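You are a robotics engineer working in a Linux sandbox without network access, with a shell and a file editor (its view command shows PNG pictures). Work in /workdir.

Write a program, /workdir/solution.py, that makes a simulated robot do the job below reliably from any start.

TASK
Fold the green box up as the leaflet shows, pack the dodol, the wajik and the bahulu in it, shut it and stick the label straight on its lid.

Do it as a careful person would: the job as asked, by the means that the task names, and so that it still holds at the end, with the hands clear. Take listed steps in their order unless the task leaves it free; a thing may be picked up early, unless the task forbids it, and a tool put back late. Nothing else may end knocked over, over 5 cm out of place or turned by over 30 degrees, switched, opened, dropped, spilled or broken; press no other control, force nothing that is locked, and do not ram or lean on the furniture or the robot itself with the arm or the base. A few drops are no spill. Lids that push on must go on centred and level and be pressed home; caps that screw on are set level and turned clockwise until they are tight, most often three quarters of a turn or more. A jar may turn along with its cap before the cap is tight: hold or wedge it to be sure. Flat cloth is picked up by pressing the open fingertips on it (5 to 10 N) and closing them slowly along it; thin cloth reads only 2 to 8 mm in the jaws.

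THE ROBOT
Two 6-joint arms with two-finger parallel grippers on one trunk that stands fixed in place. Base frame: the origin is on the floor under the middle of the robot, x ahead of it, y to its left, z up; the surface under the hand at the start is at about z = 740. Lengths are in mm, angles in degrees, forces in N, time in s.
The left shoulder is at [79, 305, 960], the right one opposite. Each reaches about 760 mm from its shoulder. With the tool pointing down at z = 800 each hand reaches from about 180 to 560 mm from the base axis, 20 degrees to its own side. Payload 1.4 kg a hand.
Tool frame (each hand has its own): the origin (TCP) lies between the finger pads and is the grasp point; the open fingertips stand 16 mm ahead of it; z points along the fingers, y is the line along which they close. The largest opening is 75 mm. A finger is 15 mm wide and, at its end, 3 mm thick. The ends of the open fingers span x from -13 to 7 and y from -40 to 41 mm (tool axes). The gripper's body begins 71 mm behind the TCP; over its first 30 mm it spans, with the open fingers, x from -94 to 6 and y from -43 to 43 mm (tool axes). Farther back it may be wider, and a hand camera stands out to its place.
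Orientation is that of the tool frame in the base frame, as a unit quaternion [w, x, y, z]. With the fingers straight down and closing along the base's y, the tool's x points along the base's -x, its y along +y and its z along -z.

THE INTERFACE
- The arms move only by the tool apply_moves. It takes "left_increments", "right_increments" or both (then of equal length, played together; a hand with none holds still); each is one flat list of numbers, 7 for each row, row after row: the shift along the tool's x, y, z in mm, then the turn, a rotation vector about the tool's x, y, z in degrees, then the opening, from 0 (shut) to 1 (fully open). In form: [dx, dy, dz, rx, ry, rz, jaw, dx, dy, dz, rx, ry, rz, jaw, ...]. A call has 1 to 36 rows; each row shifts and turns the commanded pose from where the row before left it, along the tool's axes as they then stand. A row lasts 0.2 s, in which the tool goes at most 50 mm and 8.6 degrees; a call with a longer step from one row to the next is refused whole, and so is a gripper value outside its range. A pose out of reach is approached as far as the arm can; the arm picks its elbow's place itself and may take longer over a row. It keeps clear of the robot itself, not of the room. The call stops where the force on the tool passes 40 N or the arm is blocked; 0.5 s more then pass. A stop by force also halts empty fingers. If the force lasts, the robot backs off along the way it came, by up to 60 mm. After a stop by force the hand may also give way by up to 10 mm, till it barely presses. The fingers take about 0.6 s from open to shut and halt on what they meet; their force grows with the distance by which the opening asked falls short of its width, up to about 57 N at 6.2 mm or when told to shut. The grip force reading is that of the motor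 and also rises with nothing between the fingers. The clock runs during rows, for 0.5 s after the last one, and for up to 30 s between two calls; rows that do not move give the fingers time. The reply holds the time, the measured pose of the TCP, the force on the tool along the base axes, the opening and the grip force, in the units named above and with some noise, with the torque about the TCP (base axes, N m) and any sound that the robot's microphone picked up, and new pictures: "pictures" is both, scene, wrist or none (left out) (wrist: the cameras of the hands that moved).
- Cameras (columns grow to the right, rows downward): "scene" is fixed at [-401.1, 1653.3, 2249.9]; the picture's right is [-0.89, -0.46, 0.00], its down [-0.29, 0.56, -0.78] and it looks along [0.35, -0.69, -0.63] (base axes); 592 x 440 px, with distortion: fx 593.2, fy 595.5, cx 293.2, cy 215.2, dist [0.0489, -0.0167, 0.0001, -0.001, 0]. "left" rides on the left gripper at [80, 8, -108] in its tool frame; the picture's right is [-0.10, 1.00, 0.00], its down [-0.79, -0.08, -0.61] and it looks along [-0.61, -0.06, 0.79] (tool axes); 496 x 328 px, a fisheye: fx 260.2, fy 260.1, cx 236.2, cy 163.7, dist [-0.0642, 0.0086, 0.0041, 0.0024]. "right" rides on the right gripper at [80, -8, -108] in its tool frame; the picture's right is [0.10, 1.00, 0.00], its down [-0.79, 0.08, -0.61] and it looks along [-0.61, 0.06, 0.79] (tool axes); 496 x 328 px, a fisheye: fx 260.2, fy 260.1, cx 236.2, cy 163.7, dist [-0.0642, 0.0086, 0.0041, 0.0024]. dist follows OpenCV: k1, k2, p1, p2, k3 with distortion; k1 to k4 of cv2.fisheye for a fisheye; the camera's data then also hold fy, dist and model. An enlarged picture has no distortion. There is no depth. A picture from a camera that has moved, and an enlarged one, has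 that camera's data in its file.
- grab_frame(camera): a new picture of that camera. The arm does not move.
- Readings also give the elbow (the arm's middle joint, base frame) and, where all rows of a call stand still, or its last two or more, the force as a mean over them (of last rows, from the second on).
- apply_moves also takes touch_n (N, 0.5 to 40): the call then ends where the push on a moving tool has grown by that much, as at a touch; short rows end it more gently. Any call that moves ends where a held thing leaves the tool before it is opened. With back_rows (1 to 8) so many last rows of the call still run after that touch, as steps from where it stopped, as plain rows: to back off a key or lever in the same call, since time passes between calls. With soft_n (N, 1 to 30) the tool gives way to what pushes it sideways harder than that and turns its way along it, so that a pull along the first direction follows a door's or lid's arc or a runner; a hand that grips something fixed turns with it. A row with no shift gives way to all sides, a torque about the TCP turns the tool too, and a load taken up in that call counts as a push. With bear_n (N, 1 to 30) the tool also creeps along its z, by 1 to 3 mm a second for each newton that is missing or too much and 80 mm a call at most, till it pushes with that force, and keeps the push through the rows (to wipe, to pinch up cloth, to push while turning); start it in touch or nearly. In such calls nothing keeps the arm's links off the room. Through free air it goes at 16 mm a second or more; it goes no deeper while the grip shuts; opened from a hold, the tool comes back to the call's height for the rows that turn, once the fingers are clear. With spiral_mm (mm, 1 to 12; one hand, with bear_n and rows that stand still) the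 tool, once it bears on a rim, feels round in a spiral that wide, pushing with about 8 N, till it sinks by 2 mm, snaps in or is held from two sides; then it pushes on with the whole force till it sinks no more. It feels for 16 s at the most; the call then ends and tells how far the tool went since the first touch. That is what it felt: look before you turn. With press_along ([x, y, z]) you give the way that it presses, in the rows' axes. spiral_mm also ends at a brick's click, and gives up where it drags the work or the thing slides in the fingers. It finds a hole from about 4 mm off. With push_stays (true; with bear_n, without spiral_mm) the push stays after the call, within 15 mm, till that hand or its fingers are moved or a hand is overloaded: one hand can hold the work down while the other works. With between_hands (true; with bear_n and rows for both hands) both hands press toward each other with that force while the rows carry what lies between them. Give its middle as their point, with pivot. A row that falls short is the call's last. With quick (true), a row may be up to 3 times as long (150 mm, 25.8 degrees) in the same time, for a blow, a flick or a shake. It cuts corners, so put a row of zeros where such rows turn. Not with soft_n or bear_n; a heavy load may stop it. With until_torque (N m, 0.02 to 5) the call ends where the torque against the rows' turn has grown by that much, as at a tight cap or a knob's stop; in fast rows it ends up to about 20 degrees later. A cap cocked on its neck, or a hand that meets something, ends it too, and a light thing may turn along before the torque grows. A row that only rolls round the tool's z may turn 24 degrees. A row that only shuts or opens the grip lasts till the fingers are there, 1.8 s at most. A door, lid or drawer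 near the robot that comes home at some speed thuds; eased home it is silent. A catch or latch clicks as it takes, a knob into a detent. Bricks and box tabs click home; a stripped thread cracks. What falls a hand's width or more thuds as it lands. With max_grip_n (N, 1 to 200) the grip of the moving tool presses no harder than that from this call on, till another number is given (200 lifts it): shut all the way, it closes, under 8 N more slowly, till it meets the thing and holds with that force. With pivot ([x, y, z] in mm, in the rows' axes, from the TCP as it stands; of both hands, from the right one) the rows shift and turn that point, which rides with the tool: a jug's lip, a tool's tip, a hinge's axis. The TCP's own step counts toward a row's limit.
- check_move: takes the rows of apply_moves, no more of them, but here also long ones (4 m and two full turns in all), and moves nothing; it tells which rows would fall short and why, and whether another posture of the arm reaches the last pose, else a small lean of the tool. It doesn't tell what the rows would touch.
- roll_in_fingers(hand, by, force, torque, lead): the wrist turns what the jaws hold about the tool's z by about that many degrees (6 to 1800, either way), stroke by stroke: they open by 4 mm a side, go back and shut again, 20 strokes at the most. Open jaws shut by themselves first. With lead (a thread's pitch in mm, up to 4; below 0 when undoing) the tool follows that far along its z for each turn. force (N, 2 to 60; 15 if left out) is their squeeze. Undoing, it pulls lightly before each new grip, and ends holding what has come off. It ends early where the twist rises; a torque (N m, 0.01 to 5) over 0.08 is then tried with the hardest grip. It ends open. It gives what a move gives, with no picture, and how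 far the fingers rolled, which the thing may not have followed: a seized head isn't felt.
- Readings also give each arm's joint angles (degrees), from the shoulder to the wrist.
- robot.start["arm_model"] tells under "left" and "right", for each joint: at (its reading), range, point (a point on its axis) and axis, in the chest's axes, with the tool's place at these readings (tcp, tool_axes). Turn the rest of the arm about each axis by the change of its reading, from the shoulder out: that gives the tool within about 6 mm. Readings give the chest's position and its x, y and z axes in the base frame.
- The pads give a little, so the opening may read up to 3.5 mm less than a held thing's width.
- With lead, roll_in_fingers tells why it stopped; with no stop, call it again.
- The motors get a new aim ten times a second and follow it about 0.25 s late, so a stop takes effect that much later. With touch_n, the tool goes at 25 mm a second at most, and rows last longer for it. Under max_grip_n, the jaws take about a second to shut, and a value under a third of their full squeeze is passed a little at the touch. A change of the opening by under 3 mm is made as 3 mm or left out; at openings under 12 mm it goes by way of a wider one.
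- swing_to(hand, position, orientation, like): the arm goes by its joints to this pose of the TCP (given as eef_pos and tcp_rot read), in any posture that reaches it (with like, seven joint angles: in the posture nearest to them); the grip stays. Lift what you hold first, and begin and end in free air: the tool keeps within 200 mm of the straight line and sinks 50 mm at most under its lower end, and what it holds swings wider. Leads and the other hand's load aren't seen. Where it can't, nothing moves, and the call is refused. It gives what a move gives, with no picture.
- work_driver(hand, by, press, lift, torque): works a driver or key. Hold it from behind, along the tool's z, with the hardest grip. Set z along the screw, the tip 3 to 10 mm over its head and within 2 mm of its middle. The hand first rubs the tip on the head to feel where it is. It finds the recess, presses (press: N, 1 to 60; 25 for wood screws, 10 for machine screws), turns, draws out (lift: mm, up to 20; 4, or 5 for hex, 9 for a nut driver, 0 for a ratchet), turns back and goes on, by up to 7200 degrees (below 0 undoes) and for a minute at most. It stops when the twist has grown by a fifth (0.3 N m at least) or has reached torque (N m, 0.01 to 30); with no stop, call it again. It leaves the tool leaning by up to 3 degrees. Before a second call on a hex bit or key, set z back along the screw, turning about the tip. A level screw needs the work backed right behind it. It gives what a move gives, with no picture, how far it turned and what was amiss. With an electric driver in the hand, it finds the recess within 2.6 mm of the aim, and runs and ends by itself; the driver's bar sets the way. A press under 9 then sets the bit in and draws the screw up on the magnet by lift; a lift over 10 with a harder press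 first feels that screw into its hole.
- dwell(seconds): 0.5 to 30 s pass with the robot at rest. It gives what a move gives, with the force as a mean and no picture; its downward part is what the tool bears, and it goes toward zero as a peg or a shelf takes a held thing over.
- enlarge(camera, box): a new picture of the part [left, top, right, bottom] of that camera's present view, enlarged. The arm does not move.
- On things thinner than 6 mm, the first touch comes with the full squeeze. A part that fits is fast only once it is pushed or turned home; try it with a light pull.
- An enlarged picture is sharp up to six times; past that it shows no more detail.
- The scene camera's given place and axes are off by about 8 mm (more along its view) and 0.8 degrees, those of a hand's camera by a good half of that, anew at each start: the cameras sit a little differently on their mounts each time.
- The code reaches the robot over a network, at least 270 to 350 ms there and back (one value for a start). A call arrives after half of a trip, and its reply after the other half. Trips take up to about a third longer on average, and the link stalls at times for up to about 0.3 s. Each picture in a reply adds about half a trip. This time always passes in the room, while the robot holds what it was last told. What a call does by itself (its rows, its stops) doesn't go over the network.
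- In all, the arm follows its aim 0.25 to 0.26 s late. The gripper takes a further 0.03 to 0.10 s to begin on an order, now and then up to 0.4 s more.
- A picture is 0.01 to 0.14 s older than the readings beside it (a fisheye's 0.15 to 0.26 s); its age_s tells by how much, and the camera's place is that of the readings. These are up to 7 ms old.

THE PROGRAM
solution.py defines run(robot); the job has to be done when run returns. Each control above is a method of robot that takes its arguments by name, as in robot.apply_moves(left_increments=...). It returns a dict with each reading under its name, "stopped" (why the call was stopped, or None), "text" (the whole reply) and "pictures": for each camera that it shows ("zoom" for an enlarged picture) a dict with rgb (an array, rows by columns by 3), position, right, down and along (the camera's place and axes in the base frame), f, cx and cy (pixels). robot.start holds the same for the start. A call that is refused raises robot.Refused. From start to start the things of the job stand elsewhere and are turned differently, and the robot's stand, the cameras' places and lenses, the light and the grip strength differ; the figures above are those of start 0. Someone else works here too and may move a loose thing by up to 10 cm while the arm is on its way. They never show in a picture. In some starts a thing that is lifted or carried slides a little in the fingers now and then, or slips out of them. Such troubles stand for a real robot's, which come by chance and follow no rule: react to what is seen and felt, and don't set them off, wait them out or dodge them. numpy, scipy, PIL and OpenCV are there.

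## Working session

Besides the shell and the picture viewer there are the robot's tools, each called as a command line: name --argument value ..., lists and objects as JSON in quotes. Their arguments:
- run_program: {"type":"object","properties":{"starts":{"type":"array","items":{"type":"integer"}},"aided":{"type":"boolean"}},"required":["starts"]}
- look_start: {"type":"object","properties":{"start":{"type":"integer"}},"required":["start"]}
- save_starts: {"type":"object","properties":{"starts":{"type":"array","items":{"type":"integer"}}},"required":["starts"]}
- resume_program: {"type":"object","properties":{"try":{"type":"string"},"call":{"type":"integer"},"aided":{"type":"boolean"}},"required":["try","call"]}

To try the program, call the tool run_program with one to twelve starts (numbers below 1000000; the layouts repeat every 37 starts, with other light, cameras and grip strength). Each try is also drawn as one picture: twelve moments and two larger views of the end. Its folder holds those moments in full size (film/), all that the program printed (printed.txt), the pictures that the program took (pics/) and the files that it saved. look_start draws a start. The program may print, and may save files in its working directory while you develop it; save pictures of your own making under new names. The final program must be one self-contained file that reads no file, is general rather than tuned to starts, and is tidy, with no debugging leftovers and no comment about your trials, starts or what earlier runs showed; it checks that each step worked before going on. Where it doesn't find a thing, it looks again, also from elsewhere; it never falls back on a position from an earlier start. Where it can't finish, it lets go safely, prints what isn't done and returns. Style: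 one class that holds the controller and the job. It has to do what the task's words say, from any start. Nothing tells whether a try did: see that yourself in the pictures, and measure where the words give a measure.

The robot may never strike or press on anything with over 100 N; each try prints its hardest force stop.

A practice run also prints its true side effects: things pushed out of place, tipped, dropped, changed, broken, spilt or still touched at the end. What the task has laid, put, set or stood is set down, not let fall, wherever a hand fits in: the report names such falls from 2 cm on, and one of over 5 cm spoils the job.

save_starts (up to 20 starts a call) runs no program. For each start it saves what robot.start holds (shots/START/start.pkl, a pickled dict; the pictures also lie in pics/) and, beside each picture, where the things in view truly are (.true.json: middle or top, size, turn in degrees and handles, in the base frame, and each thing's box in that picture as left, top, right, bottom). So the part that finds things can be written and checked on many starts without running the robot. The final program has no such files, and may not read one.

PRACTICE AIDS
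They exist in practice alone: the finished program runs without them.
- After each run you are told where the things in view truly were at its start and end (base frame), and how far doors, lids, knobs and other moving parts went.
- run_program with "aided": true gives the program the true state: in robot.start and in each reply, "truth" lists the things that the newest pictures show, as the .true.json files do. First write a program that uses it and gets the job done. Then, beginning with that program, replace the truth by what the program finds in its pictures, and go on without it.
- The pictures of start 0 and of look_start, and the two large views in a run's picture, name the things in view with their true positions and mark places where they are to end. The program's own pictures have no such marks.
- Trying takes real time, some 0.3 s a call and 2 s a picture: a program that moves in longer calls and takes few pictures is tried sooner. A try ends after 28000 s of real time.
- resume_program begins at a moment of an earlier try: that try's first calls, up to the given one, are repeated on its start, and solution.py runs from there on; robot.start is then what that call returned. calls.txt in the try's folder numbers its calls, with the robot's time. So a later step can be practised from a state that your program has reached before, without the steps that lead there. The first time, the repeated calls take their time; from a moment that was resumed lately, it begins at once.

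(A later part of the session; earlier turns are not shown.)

```bash
cd /workdir; cat > cl.sh <<'EOF'
#!/bin/bash
# cl.sh file from to : compact log (first hand only)
sed -n "${2:-1},${3:-9999}p" $1 | sed 's/; the commanded.*//; s/ (hand on something outside)//; s/stopped in //; s/ | [lr] tip[^|]*g[0-9]* B/ B/2; s/\(| [lr] tip[^|]*\)| [lr] tip.* g[0-9]* /\1/; s/ rbe=.*//; s/  */ /g' | uniq -c | cut -c6-${4:-210}
EOF
chmod +x cl.sh; ./cl.sh runs/036_start13/out.txt 52
```

```text
 1  STOPPED row 4 (left hand): the arm was blocked
 1  STOPPED row 8 (left hand): the arm was blocked
 1  STOPPED row 4 (left hand): the arm was blocked
 1  STOPPED row 8 (left hand): the arm was blocked
 1 [296] f-3 t=918.9 | l tip[-91.2 35.6 16.3] err[3.8 2.4 1.5] F[3. 3.9 5. ] w8.5 g56 B482,-73,741,-102,0 lbe=89.5 lfe=89.5 liw=111.2 low=89.9 lwt=68.8
 1 [297] press t=921.8 | l tip[-90.9 30.4 12. ] err[ 4.1 -2.8 -2.8] F[ 2.1 -1.5 22.4] w12.5 g0 B481,-73,741,-102,0 lbe=89.5 lfe=89.5 liw=108.0 low=89.8 lwt=69.7
 1 [299] f-27 t=928.1 | l tip[-90.9 30.2 11.9] err[ 4. -2.9 -2.9] F[ 2.2 0.2 20.7] w12.5 g0 B481,-73,741,-102,0 lbe=89.5 lfe=89.5 liw=107.9 low=89.7 lwt=69.7
 1 [300] f-39 t=930.0 | l tip[-90.2 32. 13.3] err[ 4.8 -1.1 -1.4] F[ 1. -2.6 21.8] w12.5 g0 B481,-73,741,-102,0 lbe=89.4 lfe=89.4 liw=107.3 low=89.7 lwt=70.4
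 1 [301] f-27 t=931.6 | l tip[-90.4 31.8 13. ] err[ 5.5 -1.3 -1.7] F[ 0.4 -1.9 22.4] w12.7 g1 B481,-73,741,-102,0 lbe=89.5 lfe=89.5 liw=107.8 low=89.7 lwt=69.8
 1 [302] f-39 t=933.5 | l tip[-90.6 31.6 12.8] err[ 5.3 -1.5 -1.9] F[ 0.3 -3.4 23.1] w12.7 g1 B481,-73,741,-102,0 lbe=89.5 lfe=89.5 liw=107.8 low=89.7 lwt=69.8
 1 [303] f-27 t=935.0 | l tip[-90.6 31.6 13. ] err[ 6.2 -1.6 -1.8] F[-0.3 -2.9 22.2] w13.0 g3 B481,-73,741,-102,0 lbe=89.5 lfe=89.5 liw=107.9 low=89.8 lwt=69.8
 1  STOPPED row 5 (left hand): the arm was blocked
 1 [305] f-27 t=938.6 | l tip[-90.4 33.7 12.5] err[ 7.4 0.5 -2.3] F[ 0.4 -4.8 25.5] w13.0 g3 B483,-73,741,-102,0 lbe=90.1 lfe=90.2 liw=107.7 low=90.0 lwt=69.5
 1  STOPPED row 4 (left hand): the arm was blocked
 1 [307] f-27 t=941.9 | l tip[-90.4 34.9 13.5] err[ 8.2 1.8 -1.4] F[-0.3 -3. 23. ] w13.0 g3 B483,-74,741,-102,0 lbe=89.6 lfe=89.6 liw=108.1 low=89.9 lwt=69.6
 1  STOPPED row 4 (left hand): the arm was blocked
 1 [309] f-27 t=945.2 | l tip[-90.6 35.4 12.9] err[ 9. 2.2 -2.1] F[ 1.5 0.7 20.3] w12.6 g1 B484,-74,741,-102,0 lbe=89.5 lfe=89.5 liw=108.3 low=89.8 lwt=69.6
 1 [310] f-39 t=947.1 | l tip[-90.3 36.5 13.9] err[ 9.3 3.3 -1. ] F[ 0.4 -1.5 22.6] w12.7 g2 B484,-74,741,-102,0 lbe=89.5 lfe=89.5 liw=108.1 low=89.8 lwt=69.7
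 1 [311] f-27 t=948.7 | l tip[-90.6 36.7 13.9] err[10. 3.6 -1.1] F[ 0.5 -3.6 23.8] w13.2 g4 B484,-74,741,-102,0 lbe=89.6 lfe=89.6 liw=108.2 low=89.8 lwt=69.7
 1  STOPPED row 4 (left hand): the arm was blocked
 1 [313] f-27 t=952.0 | l tip[-91.1 37.4 14.1] err[10.3 4.2 -1. ] F[ 2.1 1.4 19.4] w12.7 g1 B486,-75,741,-102,0 lbe=89.5 lfe=89.5 liw=109.6 low=89.9 lwt=69.3
 1 [314] f-39 t=954.0 | l tip[-90.8 38.2 14.8] err[10.6 5.1 -0.3] F[ 0.1 -1.4 20.6] w12.9 g2 B486,-75,741,-102,0 lbe=89.5 lfe=89.5 liw=109.6 low=89.9 lwt=69.4
 1 [315] leave t=957.3 | l tip[-95. 25. 76.9] err[ 0. -8.1 -17.8] F[-0.4 0.4 -0.7] w29.5 g0 B486,-75,742,-102,0 lbe=81.4 lfe=81.4 liw=74.7 llw=0.6 low=55.5 lwt=40.2
 1  ANCHOR left False [ 0.1 0.1 -0. 0.6 -0.2 0.4] 1.1999999999999318
 1  look left [320] hits 315 0.76 misfit 10 place [ 480.4 -68.4 -105.3] NEW lfe=72(79)~2.3 lbe=75(81)~2.5 lo=49(54)~0.7 lt=36(40)~2.8 li=81(76)~3.0 0.5s
 1 steps 21 fold
 1 === roll left by left t=963.6 cost -72 along [ 3. 6.9 -6.5] box [ 480.4 -68.4 -105.3] 
 1  look left [322] hits 157 0.71 misfit 4 place [ 481.3 -68. -105. ] lfe=72(79)~2.5 lbe=75(80)~2.5 lt=35(40)~2.5 li=80(76)~2.3 0.1s
 1  ANCHOR right False [-0.1 0.1 -0.1 0.4 -0.2 0.2] 1.7999999999999545
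 1 [326] over t=978.7 | l tip[-107. 51.2 60. ] err[-13.4 13.2 2.7] F[-1.8 3.5 0.2] w65.9 g0 B479,-73,742,-105,0 lbe=86.3 lfe=89.6 liw=75.9 llw=0.6 low=55.0 lwt=40.4
 1 [328] down t=982.9 | l tip[-84.7 56.4 56. ] err[-4.2 18.3 26.9] F[-1.8 -1.1 10. ] w42.0 g5 B479,-72,741,-105,0 bw=77.9 lbe=88.0 liw=98.4 llw=0.6 low=84.6 lwt=14.1
 1 [330] squeeze t=986.1 | l tip[-92.6 64.3 60. ] err[ 3.1 30.9 39.9] F[0.8 1.6 6.1] w19.5 g56 B481,-73,741,-106,0 bw=74.7 lbe=89.1 liw=115.9 llw=0.6 low=88.8 lwt=-5.1
 1  STOPPED row 12 (left hand): the arm was blocked
 1 SNAG the arm stopped: row 12 (left hand): the arm was blocked
 1  ANCHOR left False [ 0.1 0.1 -0.1 0.2 0.6 0.7] 1.1999999999999318
 1  look left [339] NONE 2.1s
 1  look left [341] NONE 1.2s
 1  ANCHOR right False [ 0.1 0.1 0.1 -0.3 -0.2 0.3] 1.1000000000000227
 1  look right [345] hits 296 0.57 misfit 7 place [451.4 -79.3 -95.9] NEW back=80(68)~1.6 lfe=72(85)~2.5 lo=50(52)~1.8 lt=35(8)~2.8 li=76(77)~3.1
 1  look left [347] hits 275 0.79 misfit 6 place [451.2 -81. -96. ] back=81(68)~1.4 lfe=72(85)~2.2 lo=50(52)~0.7 lt=12(8)~2.9 li=74(77)~2.8
 1  INSPECT True {'back': (81, 68)}
 1 steps 22 fold
 1 === roll left by left t=1021.5 cost -74 along [ 3. 6.9 -6.5] box [451.2 -81. -96. ] 
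 1  look left [350] hits 146 0.88 misfit 10 place [451.9 -80.4 -95.9] 0.1s
 1 [353] over t=1039.7 | l tip[-96.2 40.7 58.4] err[-2.3 2. 2.4] F[-0. -0.9 2. ] w66.1 g0 B450,-86,742,-97,0 lbe=86.7 lfe=85.3 liw=96.6 low=67.4 lwt=15.3
 1 [355] down t=1043.7 | l tip[-73.1 48.2 57.1] err[ 7.9 9.3 29.3] F[-4.9 -6. 15.2] w43.8 g17 B454,-85,742,-98,0 lbe=152.0 liw=102.3 low=94.4 lwt=5.9
 1 [357] squeeze t=1047.2 | l tip[-80.3 67.3 69.5] err[15.9 33.1 50.7] F[1.1 0.1 6.9] w0.0 g43 B462,-86,741,-101,0 lbe=89.3 liw=95.9 low=70.6 lwt=17.8
 1  STOPPED row 10 (left hand): the arm was blocked
 1  STOPPED row 7 (left hand): the arm was blocked
 1  STOPPED row 9 (left hand): the arm was blocked
 1  STOPPED row 7 (left hand): the arm was blocked
 1  STOPPED row 10 (left hand): the arm was blocked
 1  STOPPED row 8 (left hand): the arm was blocked
 1  STOPPED row 10 (left hand): the arm was blocked
 1  STOPPED row 7 (left hand): the arm was blocked
 1  STOPPED row 10 (left hand): the arm was blocked
 1  STOPPED row 8 (left hand): the arm was blocked
 1  STOPPED row 10 (left hand): the arm was blocked
 1  STOPPED row 7 (left hand): the arm was blocked
 1  STOPPED row 10 (left hand): the arm was blocked
 1  STOPPED row 7 (left hand): the arm was blocked
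 1  STOPPED row 10 (left hand): the arm was blocked
 1  STOPPED row 7 (left hand): the arm was blocked
 1  STOPPED row 9 (left hand): the arm was blocked
 1  STOPPED row 15 (left hand): the arm was blocked
 1 SNAG the arm stopped: row 15 (left hand): the arm was blocked
 1  ANCHOR left False [-0.1 -0. -0.1 0. 0.7 0.7] 1.2000000000000455
 1  look left [383] hits 293 0.64 misfit 2 place [430. -78.4 -79.7] NEW lo=84(42)~0.5 lt=90(7)~2.9 li=93(77)~2.8 rfe=72(76)~1.1
 1  look left [385] hits 234 0.62 misfit 6 place [415.7 -76.3 -72. ] NEW lo=51(36)~1.2 lt=8(7)~2.9 li=77(77)~3.2 rfe=72(76)~1.6
 1  ANCHOR right False [ 0.1 0.1 0.1 -0.1 -0.1 0.3] 1.2000000000000455
 1  look right [389] hits 432 0.67 misfit 0 place [397.5 -22.2 -89. ] NEW lo=86(36)~1.0 lt=90(7)~2.9 li=95(77)~2.9 1.1s
 1  look left [391] hits 350 0.72 misfit 6 place [398.1 -23.1 -89.2] lo=39(36)~0.9 lt=8(-1)~2.9 li=53(61)~3.0 0.8s
 1 steps 23 fold
 1 END Over()
 1 [391] end t=1128.4 B398,-27,742,-90,0 bw=69.0 lfe=84.3 liw=61.1 llw=-1.4 lwt=-1.2 l=-1.2
```

```bash
cd /workdir
cat sim/sim.py | cut -c1-260; cat sim/s2.py; cat sim/s1.py | head -50
```

```text
"""My own rough stand-in for the robot, for catching logic errors. Units inside MuJoCo: m."""
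import glob, json, pickle, os, sys, time
import mujoco as mj
exec(''.join(open(f).read() for f in sorted(glob.glob('/workdir/src/[0-2]*.py'))))
from scipy.spatial import ConvexHull
def S(v): return ' '.join('%.6g' % x for x in np.ravel(v))
def PQ(M): q = Rotation.from_matrix(M[:3, :3]).as_quat(); return f'pos="{S(M[:3, 3] / 1e3)}" quat="{S(q[[3, 0, 1, 2]])}"'
def cube(lo, hi): return np.array([(x, y, z) for x in (lo[0], hi[0]) for y in (lo[1], hi[1]) for z in (lo[2], hi[2])], float)
def prism(o, z0, z1): return np.array([(*p, z) for p in o for z in (z0, z1)], float)
TN = lambda n: 'green box ' + {'front': 'front wall', 'back': 'back wall', 'tuck': 'tuck flap'}.get(n, n.replace('inner', 'inner wall').replace('outer', 'outer wall').replace('top', 'wall top').replace('wing', 'lid wing'))
exec(open('/workdir/sim/par.py').read())
class Refused(Exception): pass
class Robot:
    Refused = Refused
    def __init__(s, start):
        n = start % 37; s.rng = R = np.random.default_rng(start)
        s.st0 = st = pickle.load(open(f'/workdir/shots/{n}/start.pkl', 'rb')); s.P = P = Packer(SimpleNamespace(start=st))
        T = {t['name']: t for f in glob.glob(f'/workdir/shots/{n}/pics/*.true.json') for t in json.load(open(f))['things']}
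        s.meshes, s.polys, s.warned = [], [], {}
        def geom(body, name, V, rgb, mu=.5, mass=None, ct=(1, 1), extra=''):
            V = np.array(V, float); H = ConvexHull(V); k = len(s.meshes); s.meshes.append(f'<mesh name="m{k}" vertex="{S(V[H.vertices] / 1e3)}"/>')
            if rgb is not None:
                for eq in np.unique(H.equations.round(4), axis=0):
                    F = V[abs(V @ eq[:3] + eq[3]) < .06]; c = F.mean(0); u = unit(F[0] - c); F = F[np.argsort(np.arctan2((F - c) @ np.cross(eq[:3], u), (F - c) @ u))]
                    s.polys.append((body, F, eq[:3], np.array(rgb, float)))
            lo, hi = V.min(0), V.max(0); isbox = abs(H.volume - np.prod(hi - lo)) < 1e-3 * H.volume
            shape = f'type="box" pos="{S((lo + hi) / 2e3)}" size="{S((hi - lo) / 2e3)}"' if isbox else f'type="mesh" mesh="m{k}"'
            return f'<geom name="{name}#{k}" {shape} friction="{mu} .005 .0001" mass="{mass if mass is not None else H.volume * 1e-9 * CARD_DENSITY}" contype="{ct[0]}" conaffinity="{ct[1]}" {extra}/>'
        X_ = '<geom name="table#" type="plane" pos="0 0 .74" size="2 2 .1" friction=".55 .005 .0001" contype="1" conaffinity="7"/>'
        s.polys.append(('world', cube((120, -900, 740), (1000, 900, 740))[[0, 2, 6, 4]], Z, np.array((165, 165, 170.))))
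        X_ += geom('world', 'plate', cube(PLATE[0], PLATE[1]), (45, 45, 50), ct=(1, 7))
        lab = T.get('label', dict(centre=[400, -380, 815], yaw=-90)); s.label0 = L = planar(*lab['centre'][:2], lab['yaw'], 815)
        s.feeder = F = L @ shift(FEEDER_OFF)
        for V, rgb in FEEDER: X_ += geom('world', 'feeder', carry(F, V), rgb, ct=(1, 7))
        s.leaflet = LF = planar(*LEAFLETS.get(n, (720, 0, 0)))
        for V, rgb in LEAFLET: X_ += geom('world', 'leaflet', carry(LF, V), rgb, ct=(1, 7))
        s.err, act, eq = {}, '', ''
        for h in HANDS:
            a = P.arms[h]; s.err[h] = e = R.normal(0, 1, 24) * np.r_[[2.2] * 6, .5, .5, .5, 10, 10, 3, .3, .3, .3, 3, 2.5, 5, [0] * 6] + ARM_MEAN
            X_ += f'<body {PQ(P.base(a, e))}>'
            for i in range(6):
                X_ += f'<body name="{h}{i}" gravcomp="1"><inertial pos="{S(a.points[min(i + 1, 5)] / 1e3)}" mass="{(.3, .6, .6, .3, .2, .5)[i]}" diaginertia=".002 .002 .002"/><joint name="{h}{i}" pos="{S(a.points[i] / 1e3)}" axis="{S(a.axes[i])}" damping="{(6,
                act += f'<position name="{h}{i}" joint="{h}{i}" kp="{np.degrees(1 / (SOFTNESS[i] * R.uniform(.96, 1.04) + GIVE[i]))}"/>'
            X_ += f'<body name="{h}" {PQ(a.tool)} gravcomp="1">'; D = (38, 38, 42); c = (2, 1 + 4)
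            X_ += geom(h, h + ' palm', cube((-94, -43, -108), (6, 43, -86)), D, mass=.1, ct=c) + geom(h, h + ' motor', prism([(-44 + 28.5 * cos(k), 28.5 * sin(k)) for k in range(0, 360, 45)], -211, -108), D, mass=.1, ct=c)
            X_ += geom(h, h + ' camera', cube((74, 8 * SIDE[h] - 11, -147), (97, 8 * SIDE[h] + 11, -125)), None, mass=.02, ct=c) + geom(h, h + ' stalk', cube((-20, -4, -146), (80, 4, -138)), None, mass=.02, ct=c)
            for sg in (1, -1):
                b = f'{h}f{sg}'; m = np.array((1, sg, 1))
                X_ += f'<body name="{b}" gravcomp="1"><joint name="{b}" type="slide" axis="0 {sg} 0" range="-.001 .0375" damping="60" armature=".5"/>'
                lv = lambda z, x, t: [(u, v, z) for u in (x, 6.3) for v in (.3, t)]
                X_ += geom(b, h + ' finger', np.array(lv(0, -7, 2.7) + lv(-28, -28, 7)) * m, D, MU_FINGER, .02, c, 'priority="1" solimp=".99 .999 .0005"') + geom(b, h + ' finger', np.array(lv(-28, -28, 7) + lv(-74, -62, 24.5)) * m, D, MU_FINGER, .02, c, 'prior
                if sg == 1: X_ += geom(b, h + ' finger', cube((-2, -34, -88), (8.4, 24, -81.7)), D, MU_FINGER, .005, c, 'priority="1" solimp=".99 .999 .0005"')
                X_ += geom(b, h + ' pad', np.array([(u, v, z) for z, x in ((-.5, -6.5), (-PAD, -6.5 - .7 * PAD)) for u in (x, 6) for v in (0, 1)]) * m, None, MU_PAD, .005, c, 'priority="2" condim="4" solimp=".99 .999 .0005"') + '</body>'
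            X_ += '</body>' * 8; eq += f'<joint joint1="{h}f1" joint2="{h}f-1" solref=".004 1" solimp=".99 .999 .001"/>'
            act += f'<position name="{h}jaw" joint="{h}f1" kp="36000" forcerange="-80 80"/>'
        G = (38, 98, 62)
        def panel(name):
            p = P.panels[name]; o = p.outline; x = f'<body name="{name}">' if p.parent else f'<body name="floor" {PQ(planar(*T["green box"]["centre"][:2], T["green box"]["yaw"]))}><freejoint/>'
            if p.parent:
                x += f'<joint name="{name}" pos="{S(p.hinge / 1e3)}" axis="{S(p.axis)}" range="{-2 if name == "lid" else LIMITS[0]} {178 if name == "tuck" else LIMITS[1]}" damping=".002" armature="2e-5" stiffness=".1" solreflimit=".004 1"/>'
            if name == 'front': parts = [cube((-97, -117.3, 0), (-11, -54.1, 3)), cube((11, -117.3, 0), (97, -54.1, 3)), cube((-11, -107, 0), (11, -54.1, 3))]
            elif name == 'floor': parts = [cube((-89, -54.1, 0), (89, 54.1, 3))] + [cube((min(u * a, u * b), c, 0), (max(u * a, u * b), e, 3)) for u in (1, -1) for a, b, c, e in ((94, 98.3, -54.1, 54.1), (89, 94, -54.1, -39.5), (89, 94, -17, 17), (89, 94, 39.5
            elif 'inner' in name: parts = [prism(np.clip(o, -INNER_END, INNER_END), 0, 3)] + [cube((min(INNER_END * p.way[0], 232 * p.way[0]), y, 0), (max(INNER_END * p.way[0], 232 * p.way[0]), y + 20, 3)) for y in (-38.5, 18.5)]
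            else: parts = [prism(o, 0, 3)]
            x += ''.join(geom(name, name, V, G, MU_CARD, ct=(4, 7)) for V in parts)
            if name == 'floor':
                for sx in (1, -1):
                    for sy in (1, -1): s.polys.append((name, np.c_[np.array(SLOT[:4]) * (sx, sy), [3.05] * 4], Z, np.array((110, 112, 115.))))
            if 'inner' in name:
                for sy in (1, -1): s.polys += [(name, np.array([(x_ * p.way[0], y * sy, z) for x_, y in ((INNER_END, 18.5), (232, 18.5), (232, 38.5), (INNER_END, 38.5))]), Z * np.sign(z - 1), np.array(G, float)) for z in (0, 3)]
            return x + ''.join(panel(k) for k, v in P.panels.items() if v.parent == name) + '</body>'
        X_ += panel('floor')
        for i, (k, rgb, m) in enumerate((('dodol', (70, 42, 28), .08), ('wajik', (205, 165, 60), .07), ('bahulu', (150, 35, 45), .02))):
            t = T.get(k, dict(centre=[300 + 110 * i, 480], yaw=40 * i))
            X_ += f'<body name="{k}" {PQ(planar(*t["centre"][:2], t["yaw"], 749.1))}><freejoint/>' + geom(k, k, cube((-23, -42.5, -9), (23, 42.5, 9)), rgb, .6, m, (4, 7)) + '</body>'
            s.polys.append((k, cube((-17, -19, 9.1), (17, 19, 9.1))[[0, 2, 6, 4]], Z, np.array((215, 212, 200.))))
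        X_ += f'<body name="label" gravcomp="1" {PQ(L)}><freejoint/><inertial pos="0 0 0" mass=".002" diaginertia="1e-5 1e-5 1e-5"/>' + geom('label', 'label', cube((-30, -40, 0.1), (30, 40, .7)), (225, 220, 205), .8, .002, (0, 0)) + '</body>'
        eq += ''
        for h in HANDS: eq += f'<connect name="{h} tab" body1="{h} inner" body2="floor" anchor="0 0 0" active="false" solref=".005 1"/>'
        s.m = m = mj.MjModel.from_xml_string(f'<mujoco><compiler angle="degree" autolimits="true"/><option timestep=".002" integrator="implicitfast" cone="elliptic" impratio="{IMPRATIO}" noslip_iterations="4"><flag multiccd="enable"/></option><default><geom so
        s.d = d = mj.MjData(m); s.ja = {h: np.array([m.joint(f'{h}{i}').qposadr[0] for i in range(6)]) for h in HANDS}
        s.cn = list(P.panels)[1:]; s.cj = np.array([m.joint(k).id for k in s.cn]); s.ca = m.jnt_qposadr[s.cj]
        s.clen = np.array([P.panels[k].length for k in s.cn]) * R.uniform(.8, 1.25); s.rest = np.zeros(len(s.cn)); s.peak = np.zeros(len(s.cn))
        s.cmd, s.aim, s.jaw, s.grip, s.jawnow, s.hist, s.sounds, s.frames = {}, {}, dict.fromkeys(HANDS, 1.), dict.fromkeys(HANDS, 57.), dict.fromkeys(HANDS, 1.), [], [], []
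        for h in HANDS:
            s.cmd[h] = P.read_pose(h) @ shift(0, 0, -TIP); s.aim[h] = q = P.joints(h); d.qpos[s.ja[h]] = np.radians(q - P.arms[h].at + s.offset(h, q))
            for sg in (1, -1): d.joint(f'{h}f{sg}').qpos = .0375
        s.rays = {}; s.gname = [m.geom(i).name.split('#')[0] for i in range(m.ngeom)]; s.pinch = {}; s.cpu = time.process_time(); s.calls = 0; s.hooks = []
        s.idle(.5); s.start = dict(s.reply(HANDS), arm_model=st['arm_model']); s.start['pictures']['scene'] = st['pictures']['scene']
    def __getstate__(s): return {k: v for k, v in s.__dict__.items() if k not in ('P', 'rays', 'frames')}
    def __setstate__(s, v): s.__dict__.update(v); s.P = Packer(SimpleNamespace(start=s.st0)); s.rays = {}; s.frames = []; s.cpu = time.process_time()
    def offset(s, h, q): return s.err[h][:6] + s.err[h][18:] * s.P.torques(s.P.arms[h], q)
    def q(s, h): q = np.degrees(s.d.qpos[s.ja[h]]) + s.P.arms[h].at; i = s.m.actuator(h + '0').id; return q - s.offset(h, q - s.err[h][:6]) + GIVE * s.d.actuator_force[i:i + 6]
    def B(s, name): b = s.d.body(name); return pose(b.xmat.reshape(3, 3), b.xpos * 1e3)
    def warn(s, k, v=0):
        if v >= s.warned.get(k, -1) * 1.5 + .5 or k not in s.warned: s.warned[k] = v; print(f'   SIM t={s.d.time:.1f} call {s.calls}: {k} {v:.1f}', file=s.log if hasattr(s, 'log') else sys.stdout)
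    def force(s, h):
        F = np.zeros(3); f = np.zeros(6)
        for i, c in enumerate(s.d.contact):
            a, b = (s.gname[g] for g in c.geom); pa, pb = (x.split()[0] == h and x.split()[-1] in ('finger', 'pad', 'palm', 'motor', 'camera', 'stalk') for x in (a, b))
            if pa == pb: continue
            mj.mj_contactForce(s.m, s.d, i, f); F += c.frame.reshape(3, 3).T @ f[:3] * (1 if pb else -1); own, oth = (b, a) if pb else (a, b)
            if f[0] > .2 and (own.split()[-1] not in ('finger', 'pad') or oth in ('plate', 'feeder', 'leaflet')): s.warn(f'{own} touches {oth}', f[0])
        return F
    def felt(s, h):
        i = s.m.actuator(h + '0').id; M, pts, ax = s.P.chain(s.P.arms[h], s.q(h)); J = np.c_[np.cross(ax, M[:3, 3] - pts) / 1e3, ax]
        return -np.linalg.solve(J, s.d.actuator_force[i:i + 6] - s.m.dof_damping[s.ja[h]] * s.d.qvel[s.ja[h]])[:3]
    def tick(s):
        m, d = s.m, s.d; s.hist = (s.hist + [dict(s.aim)])[-9:]
        for h in HANDS:
            q = s.hist[0][h]; i = m.actuator(h + '0').id; d.ctrl[i:i + 6] = np.radians(q - s.P.arms[h].at + s.offset(h, q))
            s.jawnow[h] += np.clip(s.jaw[h] - s.jawnow[h], -1, 1).clip(*np.array((-1, 1)) * .02 / (.6 if s.grip[h] > 50 else 1)); w = d.joint(h + 'f1').qpos[0]
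            d.ctrl[i + 6] = max(s.jawnow[h] * .0375 - (.0032 if s.jawnow[h] < .005 else 0), w - 2 * s.grip[h] / 36000 - .0001); s.jawnow[h] = max(s.jawnow[h], w / .0375 - .1) if w > .0035 else s.jawnow[h]
        crease(s, np.degrees(d.qpos[s.ca]), .02); extras(s)
        mj.mj_step(m, d, 10)
    def idle(s, t):
        for _ in range(int(t / .02 + .5)): s.tick()
    def lag(s): t = time.process_time() - s.cpu; s.calls += 1; s.idle(.16 + min(t, 2)); [f(s) for f in s.hooks]
    def apply_moves(s, left_increments=None, right_increments=None, max_grip_n=None, pictures=None, touch_n=None, quick=False):
        rows = {h: np.reshape(r, (-1, 7)) for h, r in zip(HANDS, (left_increments, right_increments)) if r is not None}; s.lag(); stopped = None; more = {}
        for h, r in rows.items():
            if len(r) > 36 or norm(r[:, :3]).max() > 50 * (1 + 2 * quick) or norm(r[:, 3:6]).max() > 8.6 * (1 + 2 * quick) or r[:, 6].min() < 0 or r[:, 6].max() > 1: raise Refused('bad rows')
            if max_grip_n: s.grip[h] = min(max_grip_n, 57)
        F0 = {h: s.felt(h) for h in rows}
        for i in range(len(r)):
            a0, a1 = dict(s.aim), {}
            for h, r in rows.items():
                s.cmd[h] = s.cmd[h] @ motion(r[i, [3, 4, 5, 0, 1, 2]]); a1[h], spare = s.P.solve(s.P.arms[h], s.cmd[h] @ shift(0, 0, TIP)); s.jaw[h] = r[i, 6]
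                if spare < -3: s.warn(h + ' out of reach', -spare)
            for h in rows:
                c = s.P.balls(h, a1[h], s.jaw[h] * 75); o = OTHER[h]; c2 = s.P.balls(o, a1.get(o, s.aim[o]), s.jaw[o] * 75); rad = r2 = s.P.radii
                g = (box_distance(c, *PLATE) - rad).min(), (norm(c[:, None] - c2) - rad[:, None] - r2).min()
                if g[0] < 16: s.warn(h + ' near plate', 16 - g[0])
                if g[1] < 22: s.warn('arms near', 22 - g[1])
            n = 10 if not touch_n else max(10, int(max(norm(r[i, :3]) for r in rows.values()) * 2))
            for k in range(n):
                for h in rows: s.aim[h] = a0[h] + (a1[h] - a0[h]) * (k + 1) / n
                s.tick()
            T = {h: s.force(h) for h in rows}; F = {h: s.felt(h) for h in rows}
            for h in rows:
                if norm(F[h]) > 33: s.warn(f'{h} row {i} felt {F[h].round()} true {T[h].round()}') if norm(F[h] - T[h]) > 12 or norm(F[h]) > 40 else 0
            if any(norm(F[h]) > 40 or (touch_n and norm(F[h] - F0[h]) > touch_n) for h in rows):
                stopped = 'force'
                for h in rows: s.aim[h] = s.q(h); s.cmd[h] = s.P.chain(s.P.arms[h], s.aim[h])[0] @ shift(0, 0, -TIP)
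                break
        s.idle(.66); return s.reply(list(rows) if pictures in ('wrist', 'both') else (), stopped)
    def dwell(s, seconds): s.lag(); s.idle(seconds); return s.reply(())
    def grab_frame(s, camera): s.lag(); r = s.reply([camera]); s.idle(.3); s.cpu = time.process_time(); return r
    def swing_to(s, **k): raise Refused('no')
    def reply(s, cams, stopped=None):
        r = {'stopped': stopped, 't': round(s.d.time, 1), 'chest position': [0, 0, 960.], 'pictures': {}, 'text': ''}
        for h in HANDS:
            M = s.P.chain(s.P.arms[h], s.q(h))[0]; q = Rotation.from_matrix(M[:3, :3]).as_quat(); w = s.d.joint(h + 'f1').qpos[0] * 2e3; w = max(w, 2.) if sum(s.gname[g] == h + ' pad' and s.gname[o] in s.cn for c in s.d.contact for g, o in (c.geom, c.geom[::-1
            r.update({h + '_eef_pos': carry(M, (0, 0, -TIP)).round(1).tolist(), h + '_tcp_rot': q[[3, 0, 1, 2]].round(3).tolist(), h + '_wrist_force': (s.felt(h) + s.rng.normal(0, .3, 3)).round(1).tolist(), h + '_grip_width': round(max(w, 0), 1), h + '_gripper
            if h in cams:
                c = dict(s.st0['pictures'][h]); E = M @ s.P.arms[h].mount; c.update(position=E[:3, 3], right=E[:3, 0], down=E[:3, 1], along=E[:3, 2])
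                c['rgb'] = s.render(s.B(h) @ s.P.arms[h].mount @ motion(s.err[h][12:18]), c, h); r['pictures'][h] = c
        if s.sounds: r['sound'] = ', '.join(s.sounds); s.sounds = []
        r['truth'] = [dict(name=TN(k), now=v) for k, v in zip(s.cn, np.degrees(s.d.qpos[s.ca]))]
        for k in ('floor', 'dodol', 'wajik', 'bahulu', 'label'):
            M = s.B(k); r['truth'].append(dict(name='green box' if k == 'floor' else k, centre=(M[:3, 3] + Z * 1.5 * (k == 'floor')).tolist(), yaw=heading(M), tilt=round(np.degrees(np.arccos(min(1, M[2, 2]))))))
        if getattr(s, 'film', False): s.frames.append((s.calls, s.d.qpos.copy()))
        s.cpu = time.process_time(); return r
    def render(s, E, cam, key, size=(496, 328), over=2):
        w, h = size[0] * over, size[1] * over
        if key not in s.rays:
            uv = (np.stack(np.meshgrid(np.arange(w), np.arange(h)), -1) + .5) / over - .5; p = (uv - (cam['cx'], cam['cy'])) / (cam['f'], cam.get('fy', cam['f'])); r = norm(p) + 1e-9
            if cam.get('model') == 'fisheye':
                t = np.linspace(0, 1.6, 400); k = cam['dist']; t = np.interp(r, t * (1 + t**2 * (k[0] + t**2 * (k[1] + t**2 * (k[2] + t**2 * k[3])))), t)
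            else: t = np.arctan(r)
            s.rays[key] = np.dstack([p * (np.sin(t) / r)[..., None], np.cos(t)]).astype(np.float32)
        rays = s.rays[key]; img = np.full((h, w, 3), 90, np.uint8); zb = np.full((h, w), 1e9, np.float32); Ei = inv(E); Ms = {}
        for body, F, n, rgb in s.polys:
            if body not in Ms: Ms[body] = s.B(body)
            M = Ei @ Ms[body]; V = F @ M[:3, :3].T + M[:3, 3]; nc = M[:3, :3] @ n; dd = nc @ V[0]
            if dd >= 0 or V[:, 2].max() < 5: continue
            V2 = np.roll(V, -1, 0); x0, y0, x1, y1 = 0, 0, w, h
            if V[:, 2].min() > 5:
                px = (project(cam, V + (V2 - V) * np.linspace(0, 1, 7)[:, None, None]).reshape(-1, 2) + .5) * over
                (x0, y0), (x1, y1) = np.clip(px.min(0) - 4, 0, (w, h)).astype(int), np.clip(px.max(0) + 5, 0, (w, h)).astype(int)
                if x1 <= x0 or y1 <= y0: continue
            N = np.cross(V, V2); N *= np.sign(N @ V.mean(0))[:, None]; D = rays[y0:y1, x0:x1] @ np.c_[nc, N.T].astype(np.float32)
            t = np.float32(dd) / np.minimum(D[..., 0], -1e-6); ok = t < zb[y0:y1, x0:x1]
            for k in range(1, D.shape[2]): ok &= D[..., k] >= 0
            nw = Ms[body][:3, :3] @ n; zb[y0:y1, x0:x1][ok] = t[ok]; img[y0:y1, x0:x1][ok] = np.clip(rgb * (.62 + .3 * max(0, nw @ unit((.3, .2, .9))) + .12 * abs(nw @ unit((-.6, .7, .2)))), 0, 255)
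        img = cv2.resize(img, size, interpolation=cv2.INTER_AREA).astype(np.float32)
        return np.clip(cv2.GaussianBlur(img, (0, 0), .6) + s.rng.normal(0, 2, img.shape), 0, 255).astype(np.uint8)
    def snap(s, frm=(-120, 420, 330), size=(420, 320), f=480):
        c = s.B('floor')[:3, 3] + (0, 0, 60); al = unit(-np.array(frm, float)); rt = unit(np.cross(al, Z))
        return s.render(pose(np.c_[rt, np.cross(al, rt), al], c + frm), dict(f=f, cx=size[0] / 2, cy=size[1] / 2), ('s', size, f), size, 1)
from tr import *
state, place, n = eval(sys.argv[1]), eval(sys.argv[2]), int(sys.argv[3])
p, r = fresh(9, state, place, int(os.environ.get('SEED', 0)))
for i in range(n):
    p.advance([(0, p.roll_step(os.environ.get('SIDE','left')))])
    if p.now('left top') > 70: break
keep(r)
"""s1.py state place stage tries"""
from tr import *
state, place, stage, n = eval(sys.argv[1]), eval(sys.argv[2]), sys.argv[3], int(sys.argv[4])
p, r = fresh(9, state, place, int(os.environ.get('SEED', 0)))
for i, k in enumerate(prog.SWEETS) if stage == 'shut_lid' else ():
    a = r.m.jnt_qposadr[r.m.body(k).jntadr[0]]; P = inv(p.offset) @ p.box @ planar((i - 1) * 54, 3, 0, 12.3); r.d.qpos[a:a + 3] = P[:3, 3] / 1e3; r.d.qpos[a + 3:a + 7] = Rotation.from_matrix(P[:3, :3]).as_quat()[[3, 0, 1, 2]]; p.note(k, p.box @ planar((i - 1) * 54, 3, 0, 0))
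for i in range(n):
    try:
        if getattr(p, stage)(): break
    except Exception: print(traceback.format_exc()[-300:])
    print(os.environ.get('TAG'), p.robot.n, {prog.short(k): (round(p.angles[k]), round(p.now(k))) for k in list(p.panels)[1:] if abs(p.now(k) - state.get(k.replace('left ', '').replace('right ', '').replace(' ', '_'), 0)) > 3})
keep(r)
```

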